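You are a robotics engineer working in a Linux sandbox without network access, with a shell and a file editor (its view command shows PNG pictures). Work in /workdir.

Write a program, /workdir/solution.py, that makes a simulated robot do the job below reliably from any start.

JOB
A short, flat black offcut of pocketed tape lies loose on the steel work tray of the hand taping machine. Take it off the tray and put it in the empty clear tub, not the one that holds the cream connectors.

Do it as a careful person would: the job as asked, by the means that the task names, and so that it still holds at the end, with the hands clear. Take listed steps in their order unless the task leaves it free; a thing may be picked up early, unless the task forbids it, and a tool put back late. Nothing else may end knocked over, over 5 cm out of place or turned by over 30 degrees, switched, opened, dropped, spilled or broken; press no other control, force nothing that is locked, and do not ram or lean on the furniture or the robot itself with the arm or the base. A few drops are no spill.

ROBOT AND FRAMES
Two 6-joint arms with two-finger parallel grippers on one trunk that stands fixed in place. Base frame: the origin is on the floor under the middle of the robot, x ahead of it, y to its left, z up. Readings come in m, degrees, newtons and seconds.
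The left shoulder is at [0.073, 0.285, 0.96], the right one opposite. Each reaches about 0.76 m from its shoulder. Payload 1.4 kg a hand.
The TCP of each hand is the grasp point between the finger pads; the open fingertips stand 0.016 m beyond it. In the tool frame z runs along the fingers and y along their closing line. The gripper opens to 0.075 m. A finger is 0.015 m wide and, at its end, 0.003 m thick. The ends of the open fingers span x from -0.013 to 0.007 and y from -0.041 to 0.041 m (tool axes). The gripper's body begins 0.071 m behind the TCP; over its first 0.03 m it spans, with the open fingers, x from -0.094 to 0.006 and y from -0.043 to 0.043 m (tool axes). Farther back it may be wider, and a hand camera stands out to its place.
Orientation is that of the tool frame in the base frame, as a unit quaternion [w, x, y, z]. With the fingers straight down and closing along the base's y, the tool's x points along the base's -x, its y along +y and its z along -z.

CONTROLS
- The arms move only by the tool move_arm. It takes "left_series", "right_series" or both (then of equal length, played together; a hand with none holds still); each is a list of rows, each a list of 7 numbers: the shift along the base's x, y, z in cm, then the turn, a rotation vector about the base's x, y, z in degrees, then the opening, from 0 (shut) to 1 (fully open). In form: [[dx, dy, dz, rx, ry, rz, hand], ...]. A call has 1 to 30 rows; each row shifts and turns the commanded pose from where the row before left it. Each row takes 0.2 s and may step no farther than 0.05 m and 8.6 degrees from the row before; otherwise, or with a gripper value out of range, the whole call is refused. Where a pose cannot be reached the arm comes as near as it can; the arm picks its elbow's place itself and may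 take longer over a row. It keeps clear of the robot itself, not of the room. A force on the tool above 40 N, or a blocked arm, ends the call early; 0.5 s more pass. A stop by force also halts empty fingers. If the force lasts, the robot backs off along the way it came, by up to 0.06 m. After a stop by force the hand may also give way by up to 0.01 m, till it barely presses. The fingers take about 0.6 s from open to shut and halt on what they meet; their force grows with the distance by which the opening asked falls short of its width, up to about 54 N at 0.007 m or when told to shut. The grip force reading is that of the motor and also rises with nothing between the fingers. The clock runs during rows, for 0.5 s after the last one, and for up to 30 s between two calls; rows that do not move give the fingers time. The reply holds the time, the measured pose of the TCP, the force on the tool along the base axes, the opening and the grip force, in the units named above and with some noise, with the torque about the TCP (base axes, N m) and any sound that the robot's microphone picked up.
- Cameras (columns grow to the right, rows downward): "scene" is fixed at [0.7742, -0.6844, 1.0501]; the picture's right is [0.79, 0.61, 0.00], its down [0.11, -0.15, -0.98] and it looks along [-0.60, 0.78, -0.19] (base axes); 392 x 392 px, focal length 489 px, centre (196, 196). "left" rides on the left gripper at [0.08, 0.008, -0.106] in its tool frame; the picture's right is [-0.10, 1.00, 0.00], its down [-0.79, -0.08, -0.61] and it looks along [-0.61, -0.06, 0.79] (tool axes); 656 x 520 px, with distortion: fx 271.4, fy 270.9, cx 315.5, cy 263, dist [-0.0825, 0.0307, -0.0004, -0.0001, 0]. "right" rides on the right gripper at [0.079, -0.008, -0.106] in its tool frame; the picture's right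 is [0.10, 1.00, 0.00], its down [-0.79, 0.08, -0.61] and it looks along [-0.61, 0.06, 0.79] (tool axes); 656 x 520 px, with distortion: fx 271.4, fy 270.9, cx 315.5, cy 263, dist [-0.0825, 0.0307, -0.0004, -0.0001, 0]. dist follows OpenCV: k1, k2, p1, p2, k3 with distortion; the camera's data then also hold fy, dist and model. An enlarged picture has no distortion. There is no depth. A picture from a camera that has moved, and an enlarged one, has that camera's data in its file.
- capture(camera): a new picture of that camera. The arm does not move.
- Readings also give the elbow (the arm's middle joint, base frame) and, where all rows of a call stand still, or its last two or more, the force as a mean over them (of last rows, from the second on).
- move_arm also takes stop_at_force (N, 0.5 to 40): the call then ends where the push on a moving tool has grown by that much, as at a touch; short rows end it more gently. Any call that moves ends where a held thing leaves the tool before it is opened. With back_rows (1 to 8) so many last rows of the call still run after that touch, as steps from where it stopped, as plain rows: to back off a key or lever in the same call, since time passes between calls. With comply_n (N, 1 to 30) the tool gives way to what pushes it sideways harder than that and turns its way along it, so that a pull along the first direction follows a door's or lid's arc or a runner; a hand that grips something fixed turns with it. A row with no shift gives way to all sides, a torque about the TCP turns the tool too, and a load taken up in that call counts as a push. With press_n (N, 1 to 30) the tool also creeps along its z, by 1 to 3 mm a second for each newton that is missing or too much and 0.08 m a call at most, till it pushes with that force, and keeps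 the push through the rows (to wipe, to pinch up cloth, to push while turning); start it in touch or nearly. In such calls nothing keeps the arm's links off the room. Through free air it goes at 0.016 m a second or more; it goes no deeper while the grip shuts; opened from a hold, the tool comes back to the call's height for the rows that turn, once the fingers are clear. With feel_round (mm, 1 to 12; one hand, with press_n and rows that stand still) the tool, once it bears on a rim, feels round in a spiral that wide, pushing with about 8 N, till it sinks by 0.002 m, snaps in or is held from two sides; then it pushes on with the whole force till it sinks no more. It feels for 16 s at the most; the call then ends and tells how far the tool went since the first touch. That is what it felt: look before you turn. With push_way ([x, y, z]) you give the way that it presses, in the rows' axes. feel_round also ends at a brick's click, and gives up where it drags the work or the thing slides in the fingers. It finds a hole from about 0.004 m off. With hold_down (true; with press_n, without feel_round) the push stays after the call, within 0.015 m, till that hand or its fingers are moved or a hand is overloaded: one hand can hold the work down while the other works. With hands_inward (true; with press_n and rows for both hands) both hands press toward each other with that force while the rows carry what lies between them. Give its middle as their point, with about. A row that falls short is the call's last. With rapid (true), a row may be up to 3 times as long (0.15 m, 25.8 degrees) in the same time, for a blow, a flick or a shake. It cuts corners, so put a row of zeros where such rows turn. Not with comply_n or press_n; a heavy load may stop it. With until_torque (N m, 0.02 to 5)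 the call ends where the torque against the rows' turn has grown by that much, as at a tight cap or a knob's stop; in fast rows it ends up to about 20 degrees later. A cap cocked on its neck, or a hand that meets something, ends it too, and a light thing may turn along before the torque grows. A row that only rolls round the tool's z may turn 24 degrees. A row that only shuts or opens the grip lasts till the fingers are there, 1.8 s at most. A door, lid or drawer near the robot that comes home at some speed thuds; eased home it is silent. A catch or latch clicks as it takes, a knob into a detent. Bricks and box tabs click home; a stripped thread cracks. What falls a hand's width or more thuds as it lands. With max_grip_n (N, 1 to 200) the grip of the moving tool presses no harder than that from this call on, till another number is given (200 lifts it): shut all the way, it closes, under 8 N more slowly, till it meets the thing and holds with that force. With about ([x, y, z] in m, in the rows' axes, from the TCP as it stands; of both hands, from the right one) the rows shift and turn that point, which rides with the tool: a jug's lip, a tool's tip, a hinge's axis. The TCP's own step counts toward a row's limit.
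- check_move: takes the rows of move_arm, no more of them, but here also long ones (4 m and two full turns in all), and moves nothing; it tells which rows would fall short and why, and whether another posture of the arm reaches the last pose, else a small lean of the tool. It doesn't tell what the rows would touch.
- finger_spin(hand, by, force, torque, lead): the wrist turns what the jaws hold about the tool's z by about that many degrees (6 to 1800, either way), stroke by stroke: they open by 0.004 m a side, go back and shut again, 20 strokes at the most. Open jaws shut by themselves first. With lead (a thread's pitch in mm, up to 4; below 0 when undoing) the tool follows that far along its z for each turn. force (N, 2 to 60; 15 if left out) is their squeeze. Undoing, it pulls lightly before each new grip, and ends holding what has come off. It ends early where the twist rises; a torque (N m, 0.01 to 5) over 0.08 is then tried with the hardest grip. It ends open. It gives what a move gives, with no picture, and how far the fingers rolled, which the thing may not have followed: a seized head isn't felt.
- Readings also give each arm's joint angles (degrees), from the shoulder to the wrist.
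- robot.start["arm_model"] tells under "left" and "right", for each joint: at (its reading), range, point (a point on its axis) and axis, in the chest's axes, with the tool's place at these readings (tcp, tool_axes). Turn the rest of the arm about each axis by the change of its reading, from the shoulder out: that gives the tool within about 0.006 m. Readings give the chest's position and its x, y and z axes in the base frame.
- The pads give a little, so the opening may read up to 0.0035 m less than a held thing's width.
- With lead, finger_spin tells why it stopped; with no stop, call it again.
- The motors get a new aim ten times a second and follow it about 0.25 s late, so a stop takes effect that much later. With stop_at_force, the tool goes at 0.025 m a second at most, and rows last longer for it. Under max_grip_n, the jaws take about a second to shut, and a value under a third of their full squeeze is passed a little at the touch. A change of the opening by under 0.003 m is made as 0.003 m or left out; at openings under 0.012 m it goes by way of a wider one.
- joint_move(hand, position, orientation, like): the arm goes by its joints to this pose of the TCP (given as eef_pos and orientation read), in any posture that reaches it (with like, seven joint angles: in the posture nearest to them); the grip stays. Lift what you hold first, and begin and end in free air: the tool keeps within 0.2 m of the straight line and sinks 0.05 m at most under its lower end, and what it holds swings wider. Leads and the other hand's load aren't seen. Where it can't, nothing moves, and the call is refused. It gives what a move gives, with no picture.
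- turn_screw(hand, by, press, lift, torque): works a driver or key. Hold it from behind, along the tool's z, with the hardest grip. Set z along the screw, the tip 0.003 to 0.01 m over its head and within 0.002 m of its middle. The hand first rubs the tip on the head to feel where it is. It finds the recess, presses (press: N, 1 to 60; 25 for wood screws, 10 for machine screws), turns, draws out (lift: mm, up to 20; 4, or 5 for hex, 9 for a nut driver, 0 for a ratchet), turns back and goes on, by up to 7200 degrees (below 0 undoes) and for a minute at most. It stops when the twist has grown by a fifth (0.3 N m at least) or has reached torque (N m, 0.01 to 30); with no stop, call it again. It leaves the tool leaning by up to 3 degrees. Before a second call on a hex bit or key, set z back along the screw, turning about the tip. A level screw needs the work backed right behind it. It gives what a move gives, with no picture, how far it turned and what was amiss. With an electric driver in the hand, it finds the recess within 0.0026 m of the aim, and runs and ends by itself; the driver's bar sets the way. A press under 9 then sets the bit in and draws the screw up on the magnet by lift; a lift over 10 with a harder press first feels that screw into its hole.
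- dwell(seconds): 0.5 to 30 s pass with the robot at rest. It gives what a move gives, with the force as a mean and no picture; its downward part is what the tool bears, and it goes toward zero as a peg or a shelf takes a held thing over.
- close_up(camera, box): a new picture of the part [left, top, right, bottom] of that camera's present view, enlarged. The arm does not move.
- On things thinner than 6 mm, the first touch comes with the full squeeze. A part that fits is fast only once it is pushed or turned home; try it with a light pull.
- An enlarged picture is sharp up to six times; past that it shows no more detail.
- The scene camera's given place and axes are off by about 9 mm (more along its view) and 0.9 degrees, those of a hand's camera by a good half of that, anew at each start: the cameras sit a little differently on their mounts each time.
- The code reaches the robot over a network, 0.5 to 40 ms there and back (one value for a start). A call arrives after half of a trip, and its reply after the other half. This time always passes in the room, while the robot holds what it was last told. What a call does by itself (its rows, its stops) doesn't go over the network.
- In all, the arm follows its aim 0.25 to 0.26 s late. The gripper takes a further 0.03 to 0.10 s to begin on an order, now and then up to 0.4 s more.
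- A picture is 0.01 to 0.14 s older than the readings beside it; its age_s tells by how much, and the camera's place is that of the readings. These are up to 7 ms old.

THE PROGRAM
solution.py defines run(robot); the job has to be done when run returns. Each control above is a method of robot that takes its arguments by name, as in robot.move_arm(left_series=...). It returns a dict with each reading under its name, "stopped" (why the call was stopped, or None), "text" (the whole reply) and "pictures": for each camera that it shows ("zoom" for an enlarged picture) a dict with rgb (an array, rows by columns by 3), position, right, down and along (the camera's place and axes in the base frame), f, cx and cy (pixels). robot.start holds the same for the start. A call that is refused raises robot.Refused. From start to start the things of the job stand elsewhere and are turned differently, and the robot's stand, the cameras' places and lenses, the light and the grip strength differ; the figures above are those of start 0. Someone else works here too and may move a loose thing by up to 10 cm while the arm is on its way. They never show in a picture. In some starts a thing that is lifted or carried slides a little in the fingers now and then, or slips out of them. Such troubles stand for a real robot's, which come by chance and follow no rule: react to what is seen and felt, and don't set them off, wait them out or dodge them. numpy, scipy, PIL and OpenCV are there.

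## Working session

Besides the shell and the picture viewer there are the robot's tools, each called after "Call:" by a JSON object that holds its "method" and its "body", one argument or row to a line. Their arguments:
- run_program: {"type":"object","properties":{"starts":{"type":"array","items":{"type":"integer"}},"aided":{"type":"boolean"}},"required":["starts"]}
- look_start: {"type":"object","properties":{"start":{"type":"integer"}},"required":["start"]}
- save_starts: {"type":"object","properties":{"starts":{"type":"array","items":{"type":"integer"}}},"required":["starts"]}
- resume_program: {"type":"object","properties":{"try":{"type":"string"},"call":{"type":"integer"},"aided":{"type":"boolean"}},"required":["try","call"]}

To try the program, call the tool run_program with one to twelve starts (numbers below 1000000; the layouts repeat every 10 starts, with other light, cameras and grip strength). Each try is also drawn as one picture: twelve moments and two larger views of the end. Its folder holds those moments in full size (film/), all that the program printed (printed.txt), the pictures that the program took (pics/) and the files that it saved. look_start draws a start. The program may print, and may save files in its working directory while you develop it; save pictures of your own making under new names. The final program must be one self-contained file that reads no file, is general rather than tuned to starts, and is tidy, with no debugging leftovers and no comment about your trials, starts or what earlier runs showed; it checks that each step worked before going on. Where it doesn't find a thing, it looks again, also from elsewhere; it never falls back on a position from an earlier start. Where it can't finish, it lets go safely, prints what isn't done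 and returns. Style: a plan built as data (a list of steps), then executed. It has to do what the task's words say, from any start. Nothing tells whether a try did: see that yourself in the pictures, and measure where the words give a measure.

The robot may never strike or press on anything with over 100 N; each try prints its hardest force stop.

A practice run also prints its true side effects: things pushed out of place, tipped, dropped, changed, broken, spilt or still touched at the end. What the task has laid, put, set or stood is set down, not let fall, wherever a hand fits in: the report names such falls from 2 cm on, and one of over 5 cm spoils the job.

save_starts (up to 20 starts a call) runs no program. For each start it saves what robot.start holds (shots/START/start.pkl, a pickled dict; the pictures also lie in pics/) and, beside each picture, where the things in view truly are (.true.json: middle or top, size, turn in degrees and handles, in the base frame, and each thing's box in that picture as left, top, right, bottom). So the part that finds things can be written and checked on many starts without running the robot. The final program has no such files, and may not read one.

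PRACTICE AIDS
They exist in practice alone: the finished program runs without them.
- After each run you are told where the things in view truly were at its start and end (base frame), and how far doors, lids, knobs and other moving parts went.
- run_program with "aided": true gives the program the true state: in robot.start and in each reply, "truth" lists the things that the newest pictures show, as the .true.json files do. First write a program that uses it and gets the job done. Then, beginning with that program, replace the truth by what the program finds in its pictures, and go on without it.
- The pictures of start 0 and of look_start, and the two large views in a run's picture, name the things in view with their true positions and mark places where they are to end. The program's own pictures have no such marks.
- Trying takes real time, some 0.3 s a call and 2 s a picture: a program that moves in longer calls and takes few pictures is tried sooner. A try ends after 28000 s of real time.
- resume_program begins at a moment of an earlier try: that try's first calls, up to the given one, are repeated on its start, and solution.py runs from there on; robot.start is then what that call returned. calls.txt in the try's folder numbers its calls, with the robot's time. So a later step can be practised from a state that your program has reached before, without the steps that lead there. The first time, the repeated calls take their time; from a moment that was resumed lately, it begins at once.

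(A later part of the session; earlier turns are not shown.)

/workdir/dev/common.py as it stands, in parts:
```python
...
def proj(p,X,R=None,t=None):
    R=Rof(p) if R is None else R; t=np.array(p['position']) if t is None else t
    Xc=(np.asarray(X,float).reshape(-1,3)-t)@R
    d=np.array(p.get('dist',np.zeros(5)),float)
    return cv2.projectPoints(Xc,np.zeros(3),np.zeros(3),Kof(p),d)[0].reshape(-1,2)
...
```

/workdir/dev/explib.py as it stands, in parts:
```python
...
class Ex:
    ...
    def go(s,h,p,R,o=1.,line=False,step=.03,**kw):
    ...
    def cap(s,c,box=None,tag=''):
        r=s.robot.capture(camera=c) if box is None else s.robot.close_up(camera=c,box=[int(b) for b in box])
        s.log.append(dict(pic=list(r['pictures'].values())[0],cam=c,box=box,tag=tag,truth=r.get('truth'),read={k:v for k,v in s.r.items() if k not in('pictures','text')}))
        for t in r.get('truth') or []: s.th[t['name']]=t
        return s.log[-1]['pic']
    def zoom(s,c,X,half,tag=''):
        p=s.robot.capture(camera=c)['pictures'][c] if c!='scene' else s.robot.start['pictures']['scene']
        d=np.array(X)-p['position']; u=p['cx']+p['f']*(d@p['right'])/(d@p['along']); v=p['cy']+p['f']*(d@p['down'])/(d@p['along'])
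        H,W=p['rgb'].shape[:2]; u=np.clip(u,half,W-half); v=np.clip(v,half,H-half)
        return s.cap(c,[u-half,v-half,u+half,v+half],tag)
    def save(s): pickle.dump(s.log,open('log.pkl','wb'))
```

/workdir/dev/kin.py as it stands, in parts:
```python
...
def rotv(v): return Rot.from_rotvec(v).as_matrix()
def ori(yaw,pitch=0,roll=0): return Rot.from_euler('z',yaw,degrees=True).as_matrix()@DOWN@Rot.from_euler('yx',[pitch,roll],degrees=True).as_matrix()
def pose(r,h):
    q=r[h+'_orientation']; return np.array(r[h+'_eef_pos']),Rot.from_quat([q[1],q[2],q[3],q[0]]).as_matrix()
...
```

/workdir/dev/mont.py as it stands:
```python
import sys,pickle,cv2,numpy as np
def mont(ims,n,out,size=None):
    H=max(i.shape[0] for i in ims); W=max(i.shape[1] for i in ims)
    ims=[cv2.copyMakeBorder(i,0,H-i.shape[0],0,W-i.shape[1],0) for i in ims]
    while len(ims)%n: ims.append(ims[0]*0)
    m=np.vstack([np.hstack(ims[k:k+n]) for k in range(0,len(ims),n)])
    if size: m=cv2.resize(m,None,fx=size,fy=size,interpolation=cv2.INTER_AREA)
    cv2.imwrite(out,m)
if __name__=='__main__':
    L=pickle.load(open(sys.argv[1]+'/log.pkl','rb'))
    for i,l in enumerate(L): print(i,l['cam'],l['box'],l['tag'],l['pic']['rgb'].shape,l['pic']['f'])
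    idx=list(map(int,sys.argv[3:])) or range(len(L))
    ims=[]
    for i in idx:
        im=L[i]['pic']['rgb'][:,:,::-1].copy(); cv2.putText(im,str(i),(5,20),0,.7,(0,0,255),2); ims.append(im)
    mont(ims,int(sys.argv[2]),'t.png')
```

View /workdir/t.png

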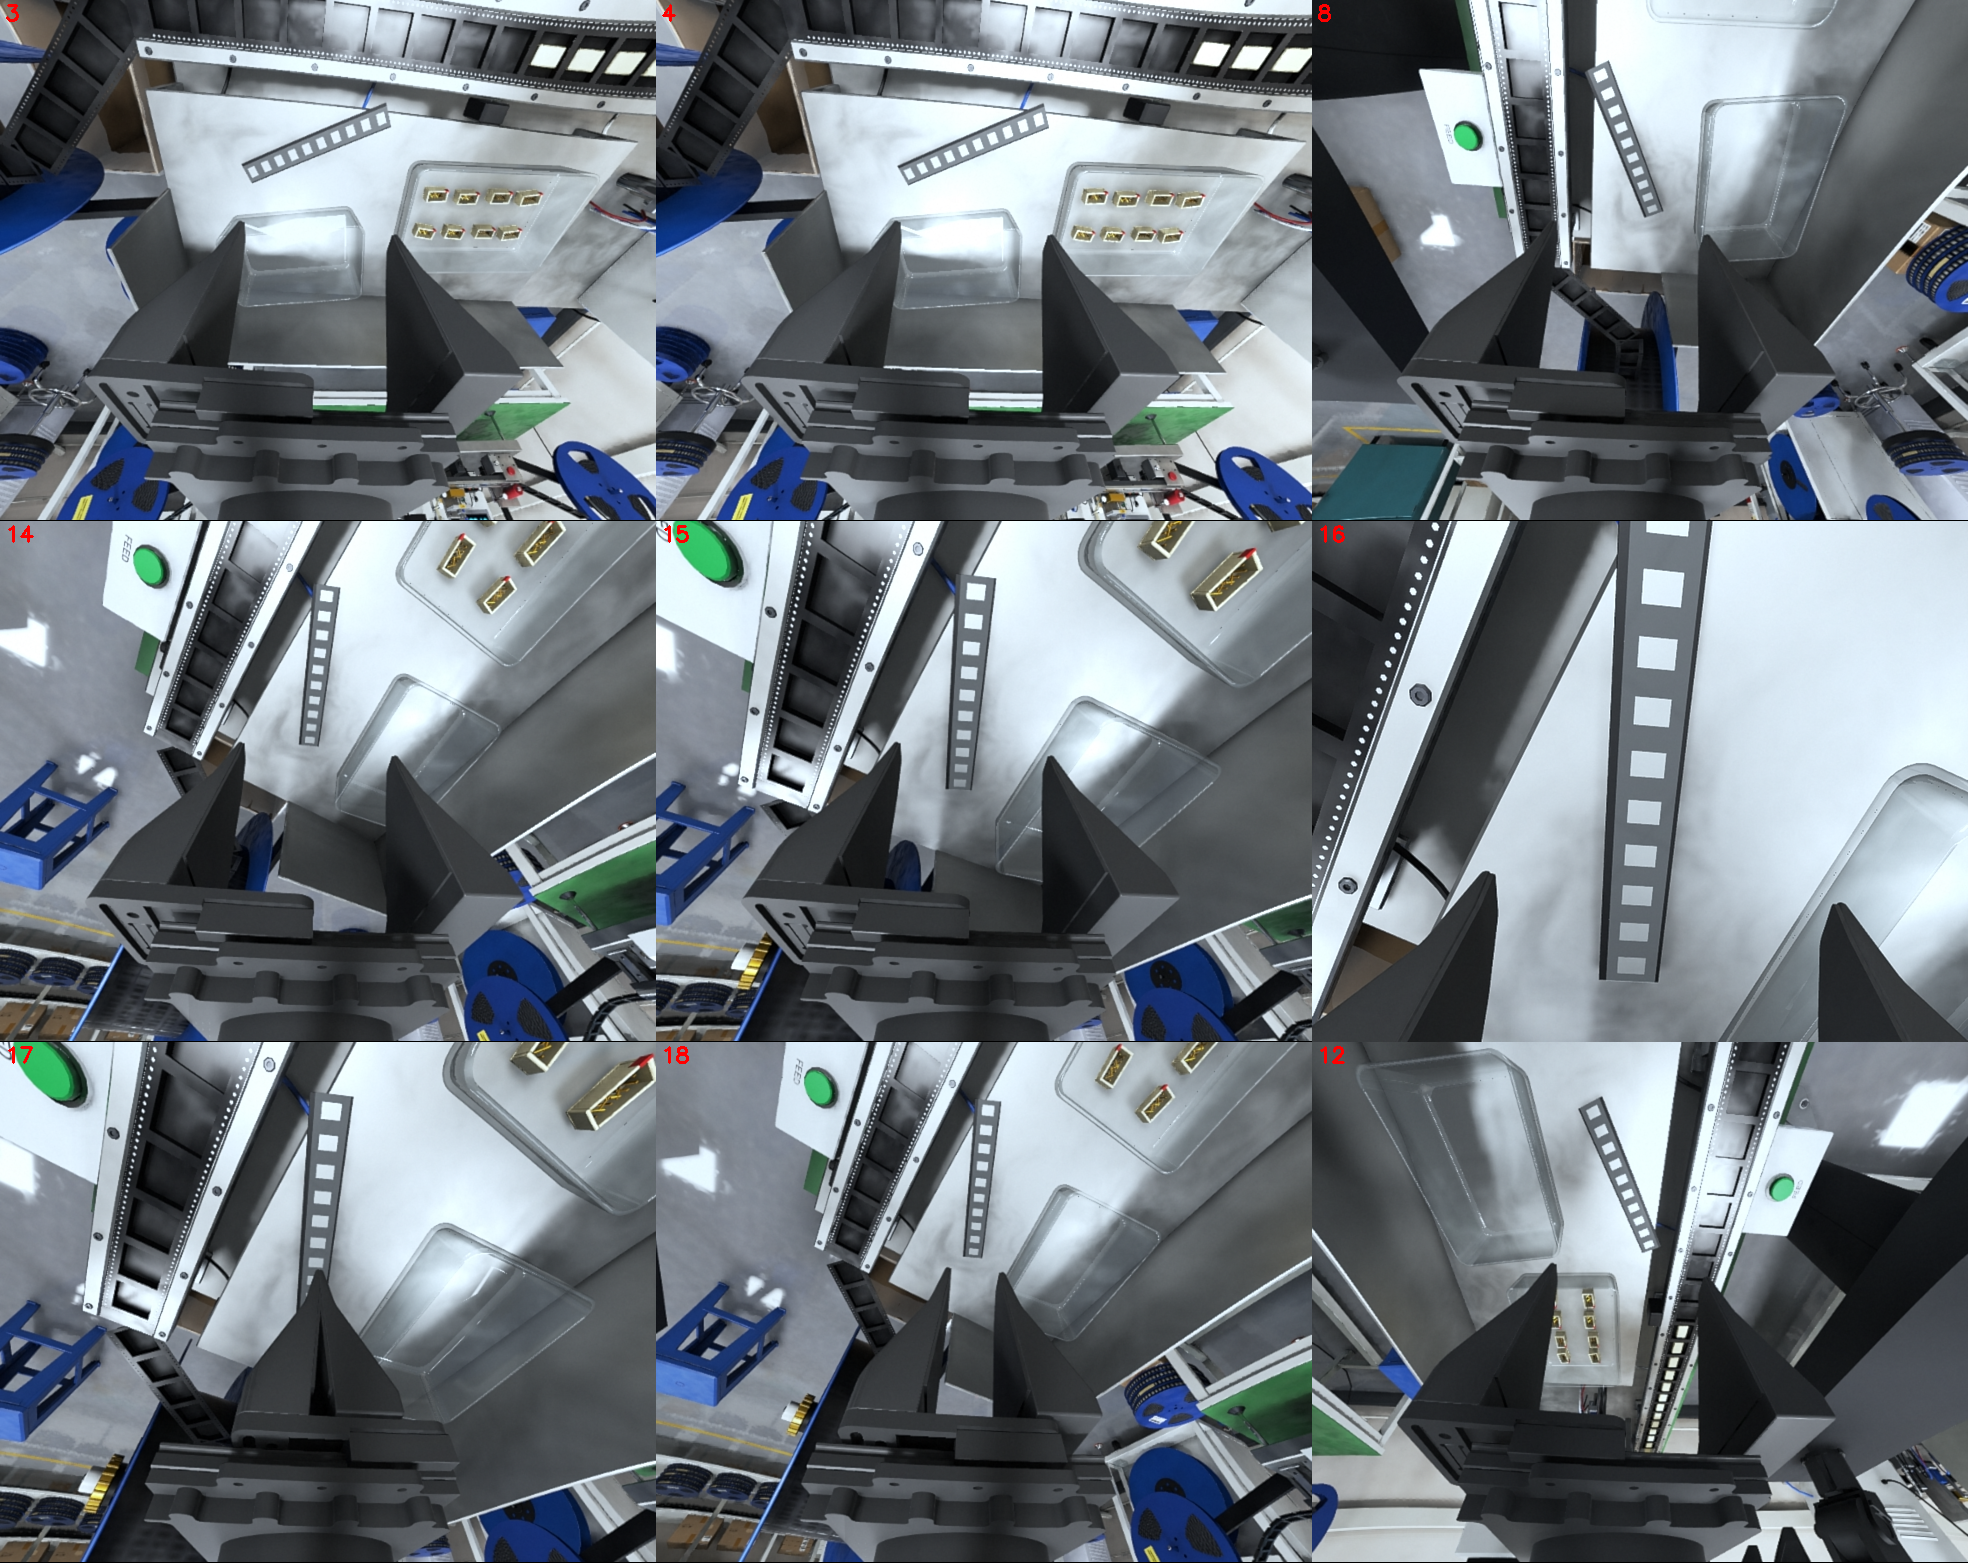

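```bash
cd /workdir; python3 dev/mont.py runs/003_start6 4 5 7 9 13 >/dev/null; python3 -c "
import cv2; a=cv2.imread('t.png'); import numpy as np
a=(255*(a/255.)**.6).astype(np.uint8); a=cv2.resize(a,None,fx=2,fy=2,interpolation=cv2.INTER_CUBIC); cv2.imwrite('t.png',np.vstack([a[:,:1568],a[:,1568:]]))"
```

```text
(no output)
```

View /workdir/t.png

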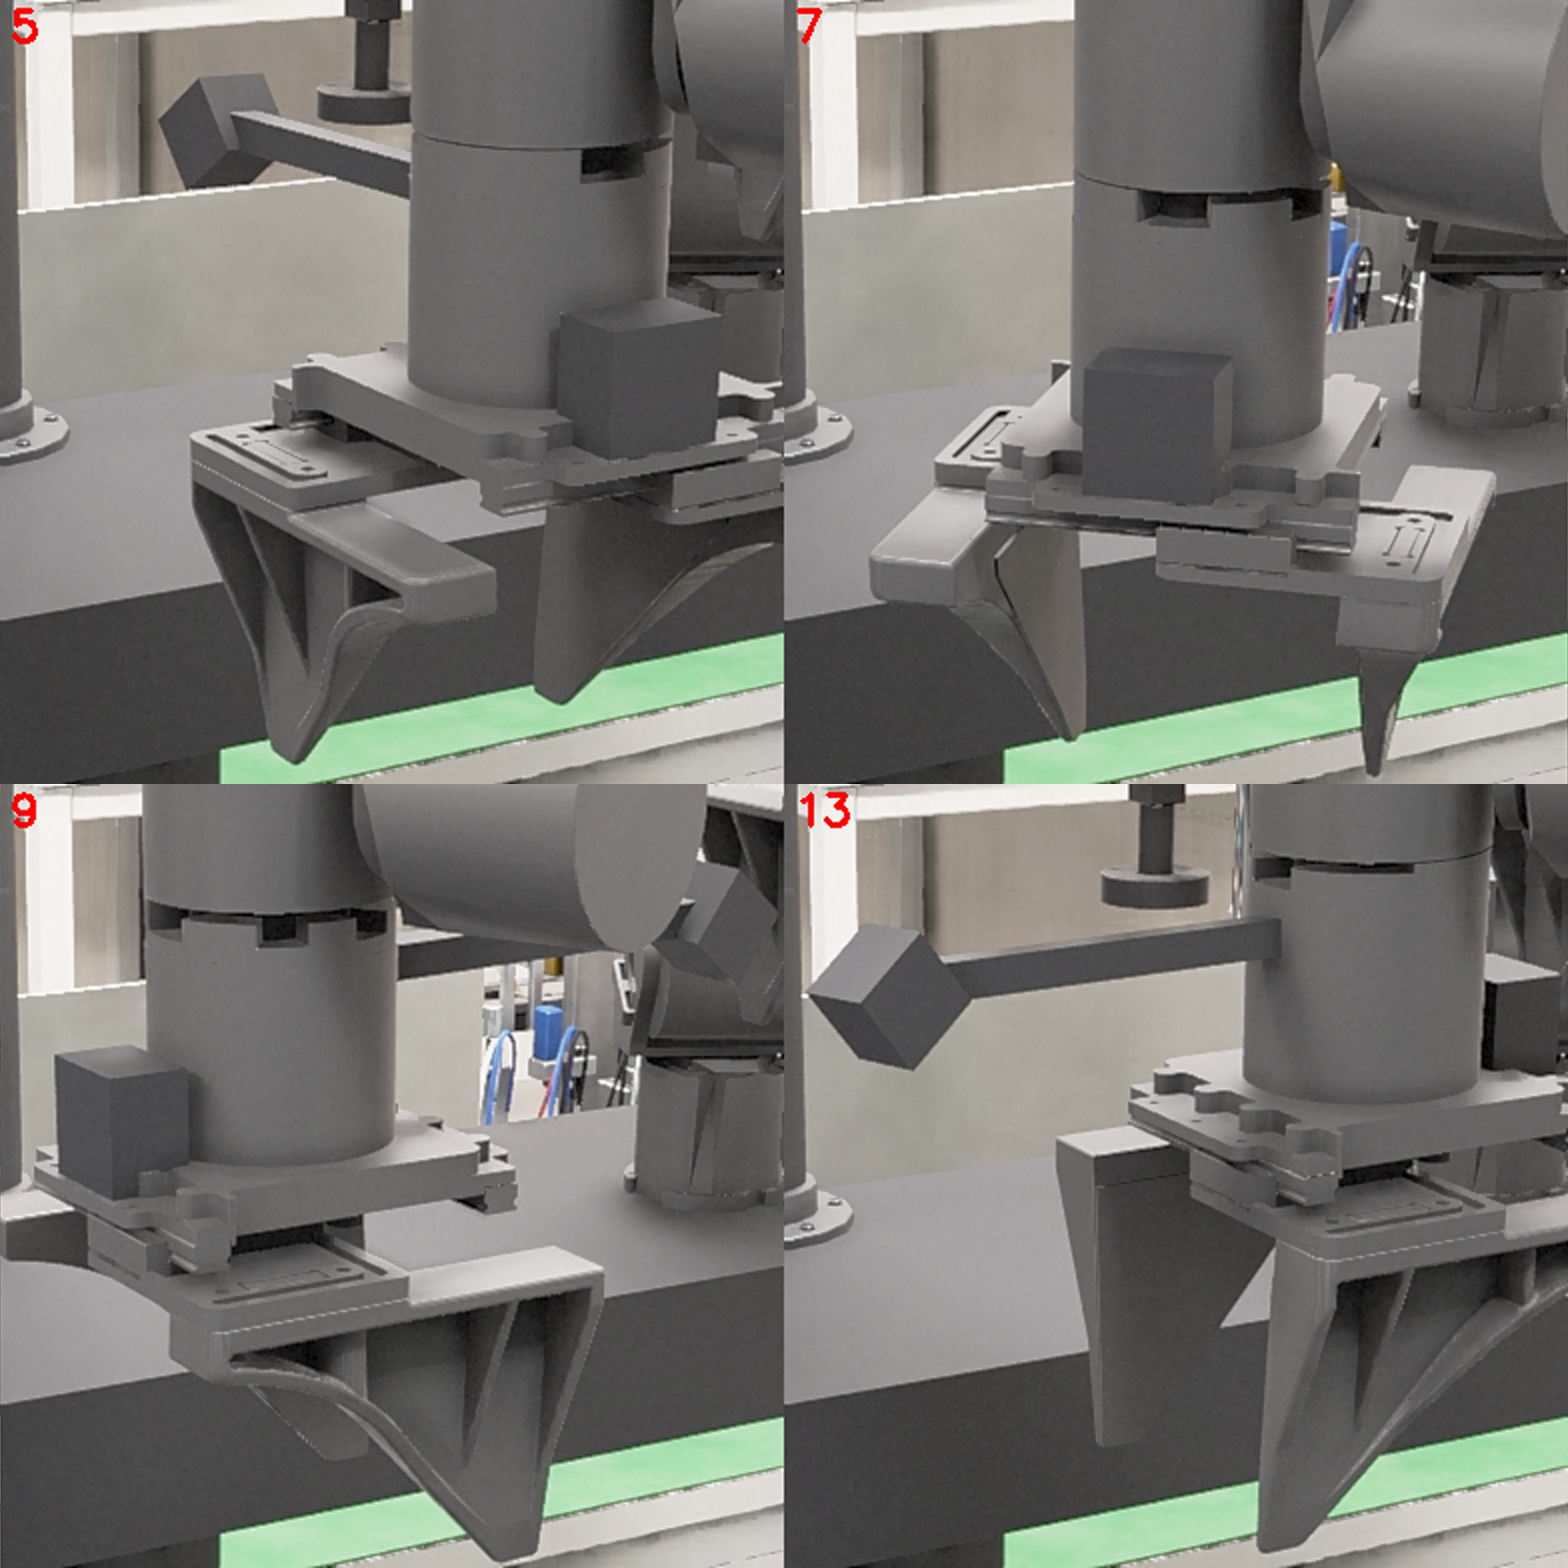

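```bash
cd /workdir; cat > dev/e3.py <<'E'
def run(robot):
    e=Ex(robot); th=e.th
    T=lambda: th['tape sample']; B=lambda: th['near hand taper reject tub']
    tape=np.array(T()['centre']); tub=np.array(B()['centre']); ty=T()['yaw']%180
    e.go('left',[.25,.25,1.0],ori(0))
    e.go('right',[.36,-.13,.95],ori(-32),0.32); e.go('right',[.36,-.13,.95],ori(-32),0.32); e.zoom('scene',[.385,-.145,.99],55,'side')
    e.go('right',[.36,-.13,.95],ori(58),0.32); e.go('right',[.36,-.13,.95],ori(58),0.32); e.zoom('scene',[.36,-.13,.99],55,'front')
    e.go('right',[tub[0]-.03,tub[1],.85],ori(0,-10),1); e.cap('right'); e.zoom('right',tub,130)
    e.zoom('scene',tub,70)
    R=ori(ty-180,-15)
    e.go('right',[tape[0],tape[1],.88],R,.7); e.cap('right')
    e.go('right',[tape[0],tape[1],.78],R,.7,line=True); e.go('right',[tape[0],tape[1],.78],R,.7,line=True); e.cap('right')
    r=e.go('right',[tape[0],tape[1],.735],R,.7,line=True,step=.004,stop_at_force=6); print(r['text']); e.cap('right'); e.zoom('scene',tape,50)
    r=e.r=robot.move_arm(right_series=[[0,0,0,0,0,0,0]]*3,max_grip_n=25); print(r['text']); e.cap('right'); e.zoom('scene',tape,50); print(T())
    e.go('right',[tape[0],tape[1],.85],R,0,line=True); e.cap('right'); print(T())
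    e.save()
E
cat dev/kin.py dev/explib.py dev/e3.py > solution.py
```

```text
(no output)
```

Call:
{"method": "run_program", "body": {
  "starts": [7],
  "aided": true
}}

```text
start 7: the program ran to its end; ended at 27 s after 25 calls; force stops 0; side effects: tape sample is still touched; picture: runs/004_start7/film.png
truly, at the start (base frame, m): tape sample middle [0.381, -0.021, 0.739], turned -62.0 degrees; near hand taper reject tub middle [0.525, -0.048, 0.766], turned -93.0 degrees; bent-pin connector middle [0.418, 0.117, 0.747], turned -83.0 degrees; bent-pin connector middle [0.418, 0.155, 0.747], turned -84.0 degrees; connector middle [0.413, 0.196, 0.747], turned -84.0 degrees; connector feed tub middle [0.44, 0.177, 0.758], turned -86.0 degrees; connector middle [0.411, 0.235, 0.747], turned -77.0 degrees; bent-pin connector middle [0.469, 0.12, 0.747], turned -95.0 degrees; bent-pin connector middle [0.466, 0.159, 0.747], turned -91.0 degrees; near hand taper feed button middle [0.198, -0.09, 0.718], slid to -0.0 (shut 0.0, open 0.004); connector middle [0.462, 0.2, 0.747], turned -86.0 degrees; connector middle [0.461, 0.238, 0.747], turned -77.0 degrees
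truly, at the end (base frame, m): tape sample middle [0.379, -0.024, 0.827], turned -65.0 degrees; near hand taper reject tub middle [0.525, -0.048, 0.766], turned -93.0 degrees; bent-pin connector middle [0.418, 0.117, 0.747], turned -83.0 degrees; bent-pin connector middle [0.469, 0.12, 0.747], turned -95.0 degrees; bent-pin connector middle [0.418, 0.155, 0.747], turned -84.0 degrees; bent-pin connector middle [0.466, 0.159, 0.747], turned -91.0 degrees; near hand taper feed button middle [0.198, -0.09, 0.718], slid to -0.0 (shut 0.0, open 0.004); connector feed tub middle [0.44, 0.177, 0.758], turned -86.0 degrees; connector middle [0.413, 0.196, 0.747], turned -84.0 degrees; connector middle [0.462, 0.2, 0.747], turned -86.0 degrees; connector middle [0.411, 0.235, 0.747], turned -77.0 degrees; connector middle [0.461, 0.238, 0.747], turned -77.0 degrees; near hand taper heat dial middle [0.469, 0.57, 0.825], turned to 140.0 degrees (shut 0.0, open 210.0)
truly, parts that move: near hand taper feed button slides from 0 (shut) to 4 (open) mm: -0 at the start, -0 to -0 on the way, -0 at the end; near hand taper heat dial turns from 0 (shut) to 210 (open) degrees: 140 at the start, 140 to 140 on the way, 140 at the end
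3 -0.2 19. ] [-0.1087 -0.2124  0.0904] stopped in row 11 (right hand): the force on the tool changed by as much as was asked; the commanded pose now lies on the row's line, as far along as the tool got [0.3, -0.3, 0.2] [41.1, 48.3, 0.0, 88.0, 47.1, 104.8, 103.5] 0.053 0.0
t: 22.7
left_eef_pos: [0.2519, 0.2493, 0.9994]
left_orientation: [0.001, 0.0, 1.0, 0.004]
left_force: [-0.3, -0.7, 0.3]
left_ft_torque: [0.01, -0.03, 0.05]
left_width: 0.075
left_finger_force: 0.1
left_joint angles: [12.3, -6.6, 0.0, 106.4, 80.2, 90.4, 12.4]
left_elbow: [0.0499, 0.3019, 1.2219]
right_eef_pos: [0.3813, -0.0212, 0.754]
right_orientation: [0.114, 0.51, 0.85, -0.067]
right_force: [0.3, -0.3, 0.2]
right_ft_torque: [-0.03, 0.05, 0.02]
right_width: 0.053
right_finger_force: 0.0
right_joint angles: [41.1, 48.3, 0.0, 88.0, 47.1, 104.8, 103.5]
right_elbow: [0.224, -0.1571, 1.136]
right joints allow a turn about the tool's z of: [10.0, -230.0]
chest position: [-0.0001, -0.0001, 0.9601]
chest axes: [[1.0, 0.0, 0.0], [0.0, 1.0, 0.0], [0.0, 0.0, 1.0]]
stopped in row 11 (right hand): the force on the tool changed by as much as was asked; the commanded pose now lies on the row's line, as far along as the tool got
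t: 25.3
left_eef_pos: [0.2519, 0.2493, 0.9994]
left_orientation: [0.001, 0.0, 1.0, 0.004]
left_force: [0.8, 0.2, 0.3]
left_mean force: [0.08, -0.53, 0.11]
left_ft_torque: [0.01, 0.04, -0.05]
left_width: 0.075
left_finger_force: 0.1
left_joint angles: [12.3, -6.6, 0.0, 106.4, 80.2, 90.4, 12.4]
left_elbow: [0.0499, 0.3019, 1.2219]
right_eef_pos: [0.3818, -0.0206, 0.7538]
right_orientation: [0.114, 0.511, 0.849, -0.065]
right_force: [-0.9, -1.1, 0.2]
right_mean force: [-0.86, -0.34, 0.45]
right_ft_torque: [-0.01, 0.03, 0.0]
right_width: 0.0232
right_finger_force: 24.8
right_joint angles: [41.1, 48.3, 0.0, 88.0, 46.9, 104.8, 103.5]
right_elbow: [0.224, -0.1572, 1.1349]
right joints allow a turn about the tool's z of: [10.0, -230.0]
chest position: [-0.0001, -0.0001, 0.9601]
chest axes: [[1.0, 0.0, 0.0], [0.0, 1.0, 0.0], [0.0, 0.0, 1.0]]
{'name': 'tape sample', 'centre': [0.382, -0.021, 0.739], 'size': [0.16, 0.024, 0.006], 'yaw': -65.0, 'tilt': 1, 'foot_top_z': [0.736, 0.742]}
right t 27.1 pos [ 0.3786 -0.0254  0.8417] err [-2.4 -4.4 -8.3] [-0.7509  0.7036 -0.0557] None [0.1, 0.0, -1.9] [40.9, 39.8, 0.0, 81.3, 63.4, 104.7, 103.4] 0.0232 24.9
{'name': 'tape sample', 'centre': [0.379, -0.024, 0.827], 'size': [0.16, 0.024, 0.006], 'yaw': -65.0, 'tilt': 2, 'foot_top_z': [0.823, 0.831]}
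```

```bash
cd /workdir; head -c 2500 runs/004_start7/printed.txt; python3 dev/mont.py runs/004_start7 3 2 3 4 6 7 8 9 11 | cut -c1-40; python3 - <<'E'
import sys; sys.path.insert(0,'dev')
from kin import *
from common import *
L=pickle.load(open('runs/004_start7/log.pkl','rb')); out=[]
for l,plane in ((L[0],'y'),(L[1],'x')):
    p=l['pic']; t,R=pose(l['read'],'right')
    a,b=np.meshgrid(np.arange(-130,110,.25)/1000,np.arange(-150,40,.25)/1000)
    X=np.stack([a,0*a+0.0,b],-1) if plane=='y' else np.stack([0*a,a,b],-1)
    uv=proj(p,X.reshape(-1,3)@R.T+t).reshape(*a.shape,2).astype(np.float32)
    im=cv2.remap(p['rgb'][:,:,::-1],uv[...,0],uv[...,1],cv2.INTER_CUBIC); im=(255*(im/255.)**.6).astype(np.uint8)
    for k in range(0,960,40): cv2.line(im,(k,0),(k,760),(0,200,255) if k!=520 else (0,0,255),1)
    for k in range(0,760,40): cv2.line(im,(0,k),(960,k),(0,200,255) if k!=600 else (0,0,255),1)
    out.append(im)
cv2.imwrite('t2.png',np.hstack(out))
E
```

```text
left t 2.0 pos [0.2524 0.249  0.9999] err [ 2.4 -1.  -0.1] [ 0.3438 -0.2292  0.    ] None [2.3, -0.6, 1.9] [12.4, -6.6, 0.0, 106.2, 80.2, 90.3, 12.4] 0.075 0.0
right t 4.1 pos [ 0.3562 -0.1315  0.9504] err [-3.8 -1.5  0.4] [-0.1571  0.2834  0.6758] None [-3.6, -1.2, -0.7] [23.6, 20.8, 0.0, 86.6, 72.9, 90.0, 54.8] 0.0242 0.2
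right t 5.2 pos [ 0.3613 -0.1305  0.9503] err [ 1.3 -0.5  0.3] [ 0.1572 -0.2835 -0.0482] None [-2.8, -1.6, -1.1] [23.3, 21.3, 0.0, 85.9, 72.5, 89.9, 55.4] 0.0242 0.0
right t 9.4 pos [ 0.3617 -0.1286  0.9507] err [1.7 1.4 0.7] [ 0.2112 -0.1448 -1.1813] None [-3.8, -2.8, -1.9] [32.6, 25.6, 0.0, 79.8, 74.5, 90.0, -24.2] 0.0242 0.1
right t 10.5 pos [ 0.3621 -0.1286  0.9503] err [2.1 1.4 0.3] [ 0.1111 -0.2005 -0.1023] None [0.8, 1.2, 1.3] [32.7, 25.5, 0.0, 79.9, 74.3, 90.0, -25.3] 0.0242 0.0
right t 13.4 pos [ 0.4914 -0.0477  0.8512] err [-3.6  0.3  1.2] [0.2525 0.5964 1.0569] None [-6.8, -2.8, -0.3] [29.3, 60.8, 0.0, 41.3, 69.4, 94.2, 28.0] 0.075 0.1
right t 17.1 pos [ 0.3837 -0.0224  0.8735] err [ 2.7 -1.4 -6.5] [-0.0707  0.6753 -0.2681] None [2.1, 2.4, -0.7] [40.5, 38.9, 0.0, 75.4, 69.7, 104.1, 103.2] 0.053 0.1
right t 18.9 pos [ 0.3819 -0.0183  0.7887] err [0.9 2.7 8.7] [ 0.6424 -0.8136 -0.1499] None [-0.9, -0.1, 0.2] [41.3, 44.2, 0.0, 86.6, 51.9, 104.6, 103.9] 0.053 0.1
right t 20.0 pos [ 0.3806 -0.0202  0.7796] err [-0.4  0.8 -0.4] [-0.1881 -0.1821 -0.1756] None [-0.3, -0.5, 2.6] [41.3, 45.4, 0.0, 86.8, 51.3, 104.8, 103.9] 0.053 0.0
right t 22.7 pos [ 0.3813 -0.0212  0.754 ] err [ 0.3 -0.2 19. ] [-0.1087 -0.2124  0.0904] stopped in row 11 (right hand): the force on the tool changed by as much as was asked; the commanded pose now lies on the row's line, as far along as the tool got [0.3, -0.3, 0.2] [41.1, 48.3, 0.0, 88.0, 47.1, 104.8, 103.5] 0.053 0.0
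t: 22.7
left_eef_pos: [0.2519, 0.2493, 0.9994]
left_orientation: [0.001, 0.0, 1.0, 0.004]
left_force: [-0.3, -0.7, 0.3]
left_ft_torque: [0.01, -0.03, 0.05]
left_width: 0.075
left_finger_force: 0.1
left_joint angles: [12.3, -6.6, 0.0, 106.4, 80.2, 90.4, 12.4]
left_elbow: [0.0499, 0.3019, 1.2219]
right_eef_pos: [0.3813, -0.0212, 0.754]
right_orientation: [0.114, 0.51, 0.85, -0.067]
right_force: [0.3, -0.3, 0.2]
right_ft_torque: [-0.03, 0.05, 0.02]
right_width: 0.053
right_finger_force: 0.0
right_joint angles: [41.1, 48.3, 0.0, 88.0, 47.1, 104.8, 103.5]
right_elbow: [0.224, -0.1571, 1.136]
right joints allow a turn about the tool's z of: [10.0, -230.0]
chest position: [-0.0001, -0.0001, 0.9600 scene [np.float64(187.64191020570382),
1 scene [np.float64(161.98035716400233),
2 right None  (520, 656, 3) 271.4
3 right [np.float64(181.94736147055977),
4 scene [np.float64(211.39993805754904),
5 right None  (520, 656, 3) 271.4
6 right None  (520, 656, 3) 271.4
7 right None  (520, 656, 3) 271.4
8 scene [np.float64(138.29406348004736),
9 right None  (520, 656, 3) 271.4
10 scene [np.float64(138.29406348004736)
11 right None  (520, 656, 3) 271.4
```

View /workdir/t.png

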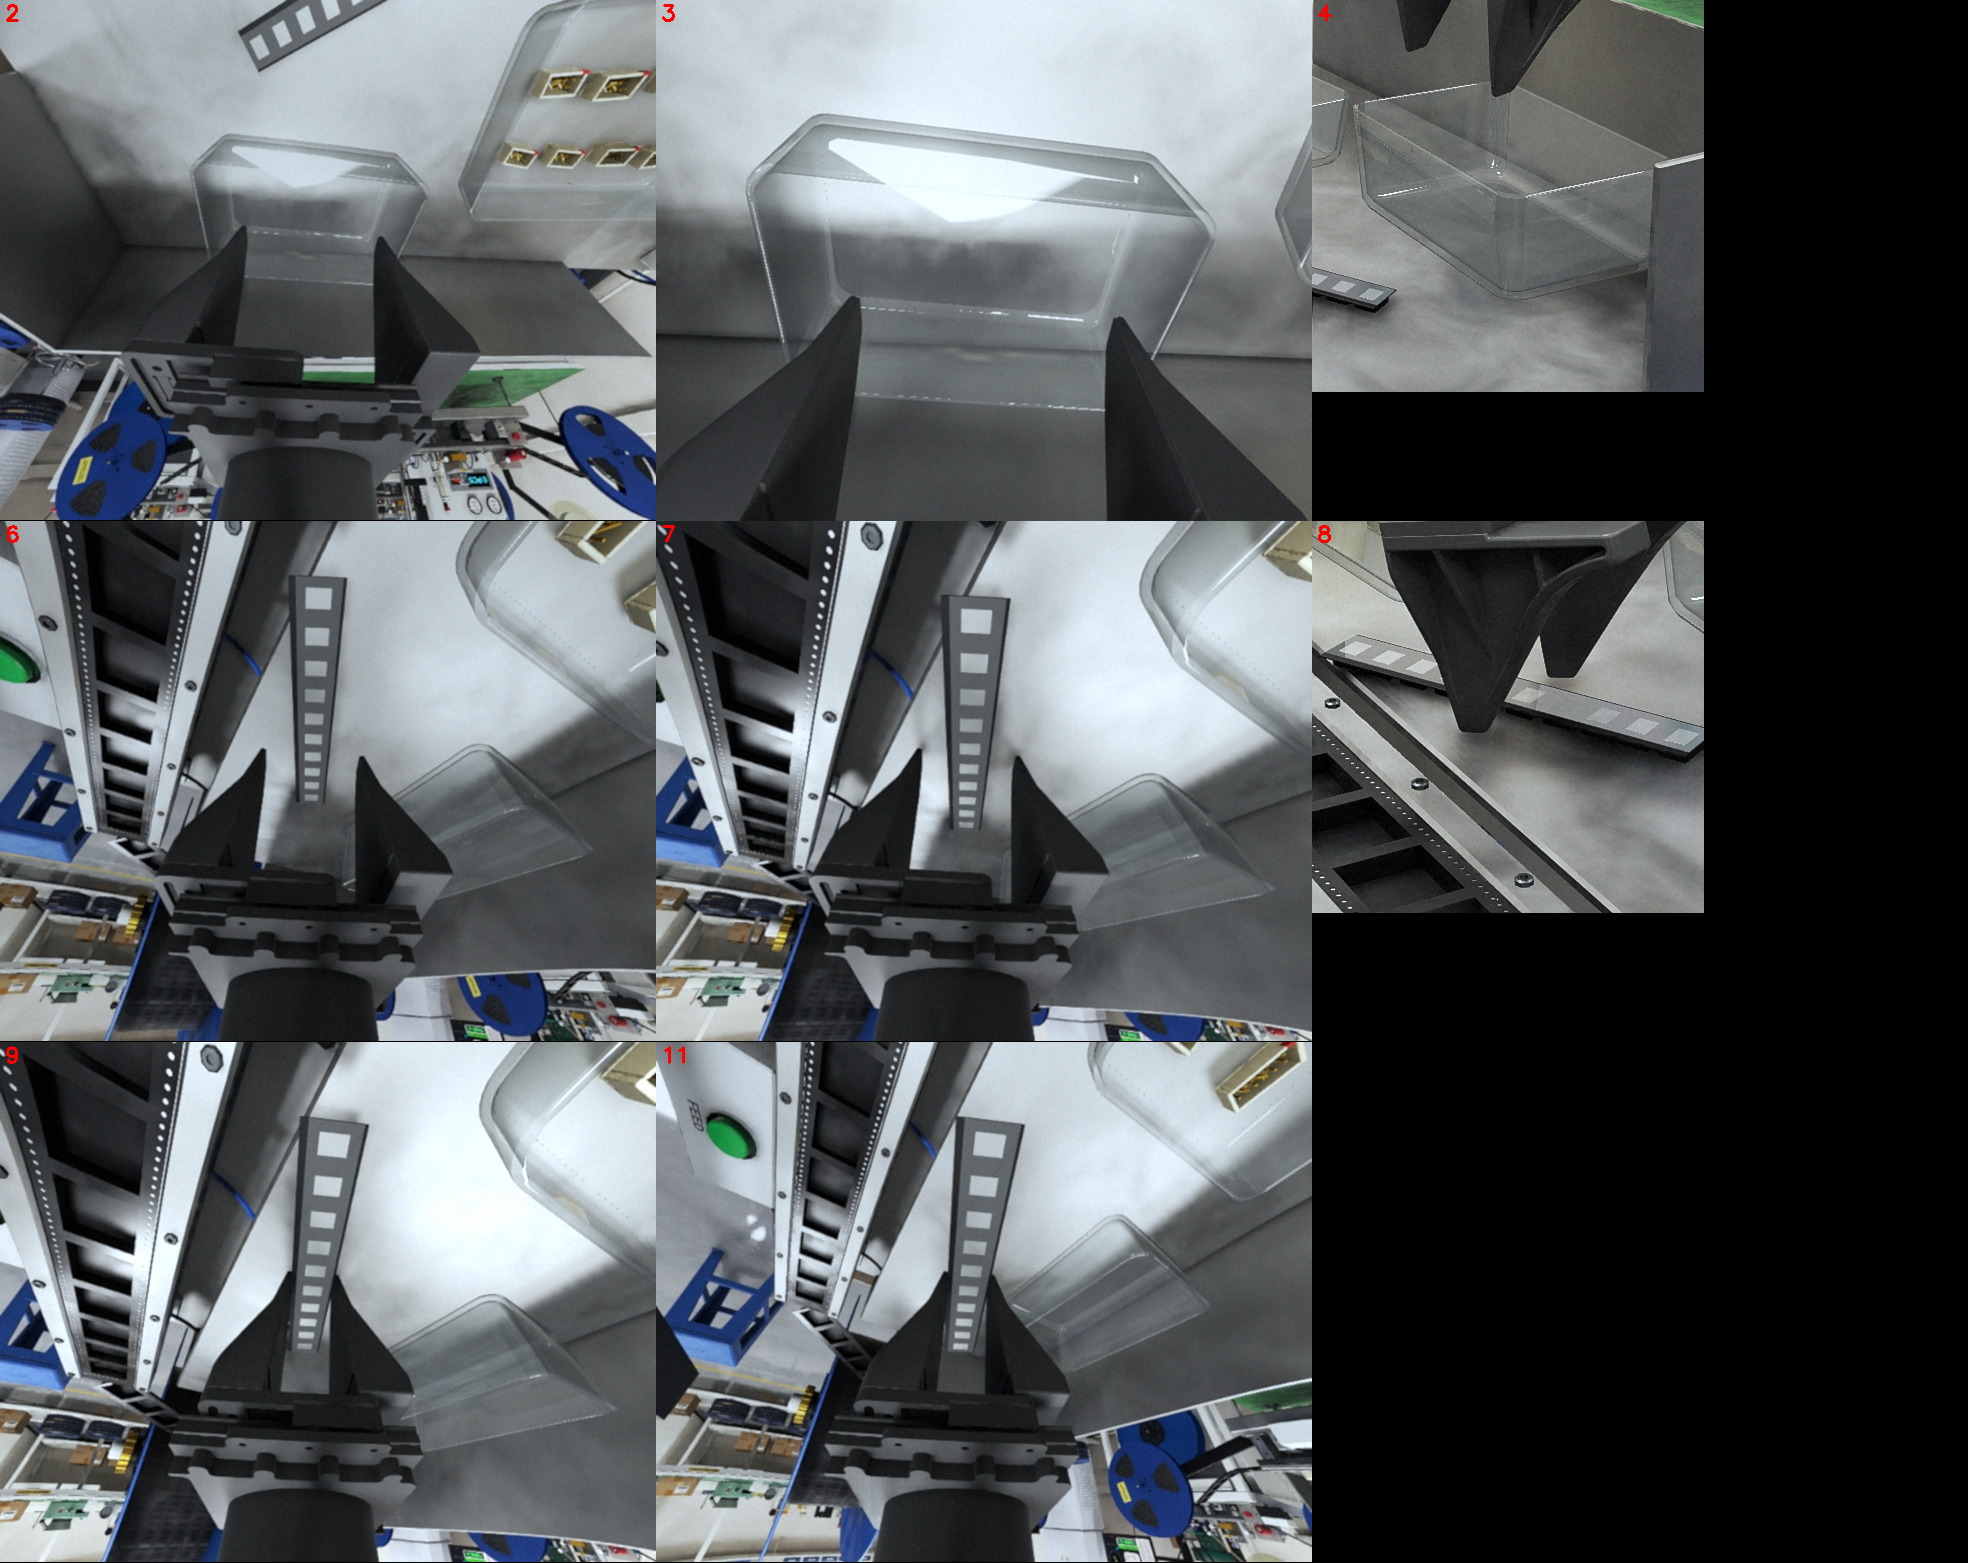

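View /workdir/t2.png

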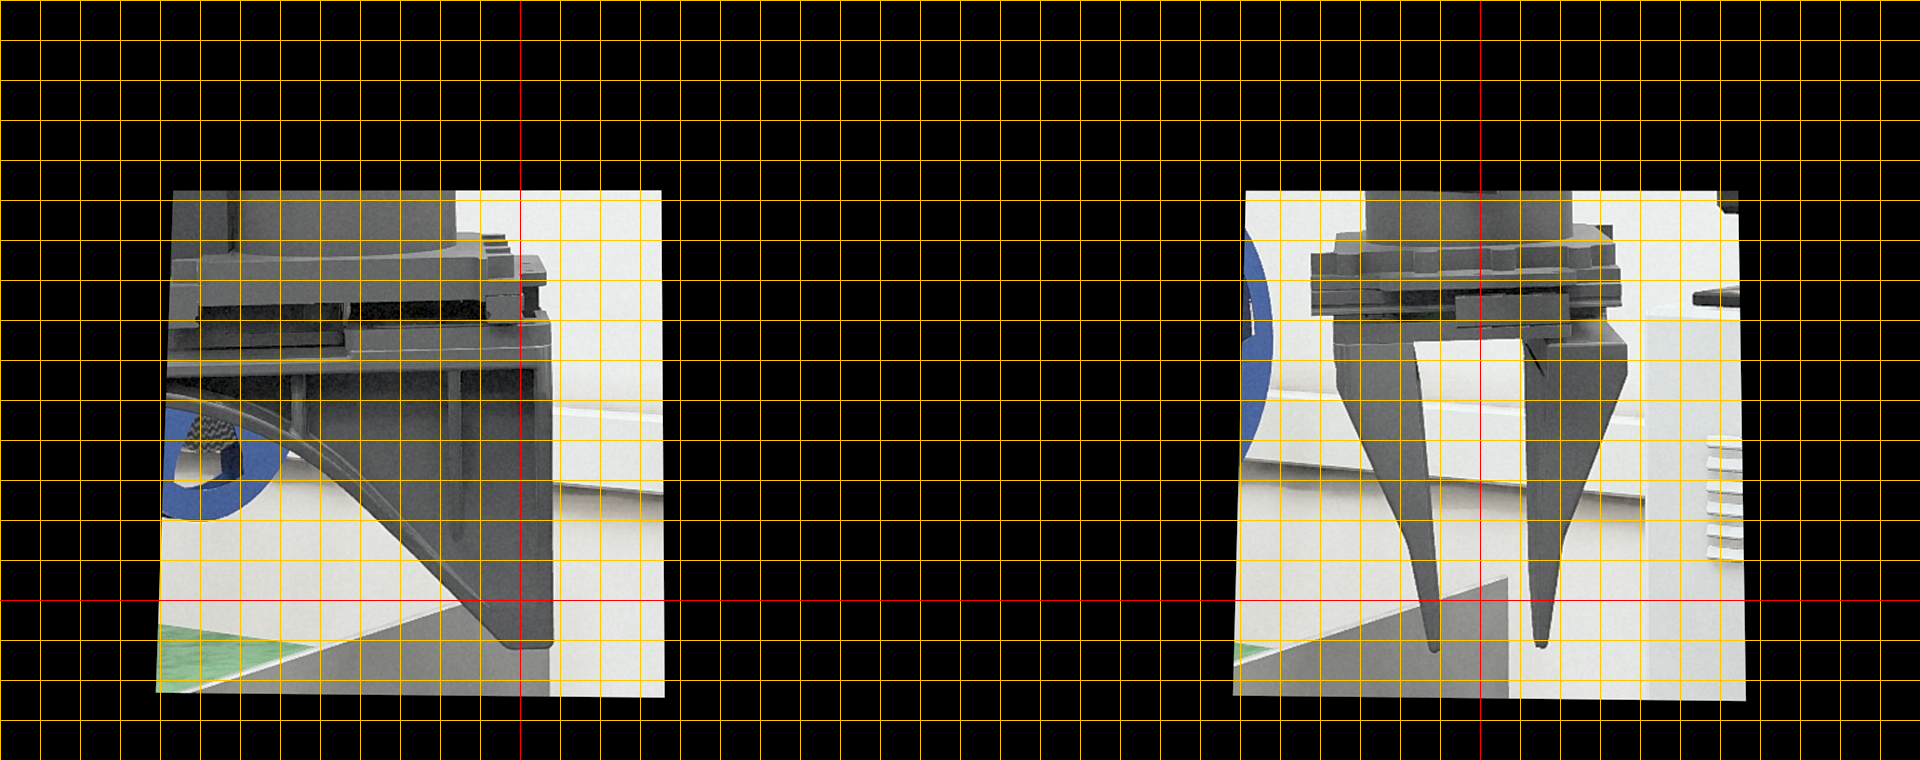

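```bash
cd /workdir; cat > dev/e4.py <<'E'
def run(robot):
    if 'arm_model' not in robot.start: robot.start['arm_model']=pickle.loads(AM)
    e=Ex(robot); th=e.th
    T=lambda: th['tape sample']; B=lambda: th['near hand taper reject tub']
    e.cap('right'); tub=np.array(B()['centre']); yaw=B()['yaw']%180+30
    def servo(z,n=2,**kw):
        for k in range(n):
            p,R=pose(e.r,'right'); t=np.array(T()['centre']); dy=(yaw-T()['yaw']+90)%180-90
            e.go('right',p+[tub[0]-t[0],tub[1]-t[1],z-t[2]],rotv([0,0,np.radians(dy)])@R,0,line=True,**kw); e.cap('right'); print(T(),B())
    servo(.83,3); e.zoom('scene',tub,70)
    servo(.805,3); e.zoom('scene',tub,70)
    servo(.78,2,step=.004,stop_at_force=6); e.zoom('scene',tub,70)
    servo(.76,2,step=.004,stop_at_force=6); e.zoom('scene',tub,70)
    servo(.735,1,step=.004,stop_at_force=6); e.zoom('scene',tub,70)
    e.r=robot.move_arm(right_series=[[0,0,0,0,0,0,.5]]*3); e.cap('right'); print(T(),B())
    p,R=pose(e.r,'right'); e.go('right',p+[0,0,.09],R,.5,line=True); e.cap('right'); print(T(),B()); e.zoom('scene',tub,70)
    e.save()
E
cat dev/kin.py dev/explib.py > solution.py; python3 -c "
import pickle; print('AM=',pickle.dumps(pickle.load(open('shots/7/start.pkl','rb'))['arm_model']))" >> solution.py; cat dev/e4.py >> solution.py; tail -3 runs/004_start7/calls.txt
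```

```text
23 25.4 s close_up
24 27.1 s move_arm
25 27.1 s capture
```

Call:
{"method": "resume_program", "body": {
  "try": "004_start7",
  "call": 24,
  "aided": true
}}

```text
start 7: the program crashed; ended at 27 s after 4 calls; force stops 0; side effects: tape sample is still touched; picture: runs/005_start7/film.png
truly, at the start (base frame, m): tape sample middle [0.381, -0.021, 0.739], turned -62.0 degrees; near hand taper reject tub middle [0.525, -0.048, 0.766], turned -93.0 degrees; bent-pin connector middle [0.418, 0.117, 0.747], turned -83.0 degrees; bent-pin connector middle [0.418, 0.155, 0.747], turned -84.0 degrees; connector middle [0.413, 0.196, 0.747], turned -84.0 degrees; connector feed tub middle [0.44, 0.177, 0.758], turned -86.0 degrees; connector middle [0.411, 0.235, 0.747], turned -77.0 degrees; bent-pin connector middle [0.469, 0.12, 0.747], turned -95.0 degrees; bent-pin connector middle [0.466, 0.159, 0.747], turned -91.0 degrees; near hand taper feed button middle [0.198, -0.09, 0.718], slid to -0.0 (shut 0.0, open 0.004); connector middle [0.462, 0.2, 0.747], turned -86.0 degrees; connector middle [0.461, 0.238, 0.747], turned -77.0 degrees
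truly, at the end (base frame, m): tape sample middle [0.379, -0.024, 0.827], turned -65.0 degrees; near hand taper reject tub middle [0.525, -0.048, 0.766], turned -93.0 degrees; bent-pin connector middle [0.418, 0.117, 0.747], turned -83.0 degrees; bent-pin connector middle [0.469, 0.12, 0.747], turned -95.0 degrees; bent-pin connector middle [0.418, 0.155, 0.747], turned -84.0 degrees; bent-pin connector middle [0.466, 0.159, 0.747], turned -91.0 degrees; near hand taper feed button middle [0.198, -0.09, 0.718], slid to -0.0 (shut 0.0, open 0.004); connector feed tub middle [0.44, 0.177, 0.758], turned -86.0 degrees; connector middle [0.413, 0.196, 0.747], turned -84.0 degrees; connector middle [0.462, 0.2, 0.747], turned -86.0 degrees; connector middle [0.411, 0.235, 0.747], turned -77.0 degrees; connector middle [0.461, 0.238, 0.747], turned -77.0 degrees; near hand taper heat dial middle [0.469, 0.57, 0.825], turned to 140.0 degrees (shut 0.0, open 210.0)
truly, parts that move: near hand taper feed button slides from 0 (shut) to 4 (open) mm: -0 at the start, -0 to -0 on the way, -0 at the end; near hand taper heat dial turns from 0 (shut) to 210 (open) degrees: 140 at the start, 140 to 140 on the way, 140 at the end
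UNREACHABLE [ 0.5248 -0.0494  0.845 ] [ 28.5236  66.5419  31.4422  83.2367 105.3529  88.5814]
{'name': 'tape sample', 'centre': [0.379, -0.024, 0.827], 'size': [0.16, 0.024, 0.006], 'yaw': -65.0, 'tilt': 2, 'foot_top_z': [0.823, 0.831]} {'name': 'near hand taper reject tub', 'centre': [0.525, -0.048, 0.766], 'size': [0.16, 0.11, 0.06], 'yaw': -93.0, 'tilt': 0, 'foot_top_z': [0.736, 0.796]}
UNREACHABLE [ 0.5248 -0.0494  0.845 ] [ 28.5236  66.5419  31.4422  83.2367 105.3529  88.5814]
{'name': 'tape sample', 'centre': [0.379, -0.024, 0.827], 'size': [0.16, 0.024, 0.006], 'yaw': -65.0, 'tilt': 2, 'foot_top_z': [0.823, 0.831]} {'name': 'near hand taper reject tub', 'centre': [0.525, -0.048, 0.766], 'size': [0.16, 0.11, 0.06], 'yaw': -93.0, 'tilt': 0, 'foot_top_z': [0.736, 0.796]}
UNREACHABLE [ 0.5248 -0.0494  0.845 ] [ 28.5236  66.5419  31.4422  83.2367 105.3529  88.5814]
{'name': 'tape sample', 'centre': [0.379, -0.024, 0.827], 'size': [0.16, 0.024, 0.006], 'yaw': -65.0, 'tilt': 2, 'foot_top_z': [0.823, 0.831]} {'name': 'near hand taper reject tub', 'centre': [0.525, -0.048, 0.766], 'size': [0.16, 0.11, 0.06], 'yaw': -93.0, 'tilt': 0, 'foot_top_z': [0.736, 0.796]}
Traceback (most recent call last):
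  File "solution.py", line 79, in run
    servo(.83,3); e.zoom('scene',tub,70)
                  ~~~~~~^^^^^^^^^^^^^^^^
  File "solution.py", line 64, in zoom
    p=s.robot.capture(camera=c)['pictures'][c] if c!='scene' else s.robot.start['pictures']['scene']
                                                                  ~~~~~~~~~~~~~~~~~~~~~~~~~^^^^^^^^^
KeyError: 'scene'
```

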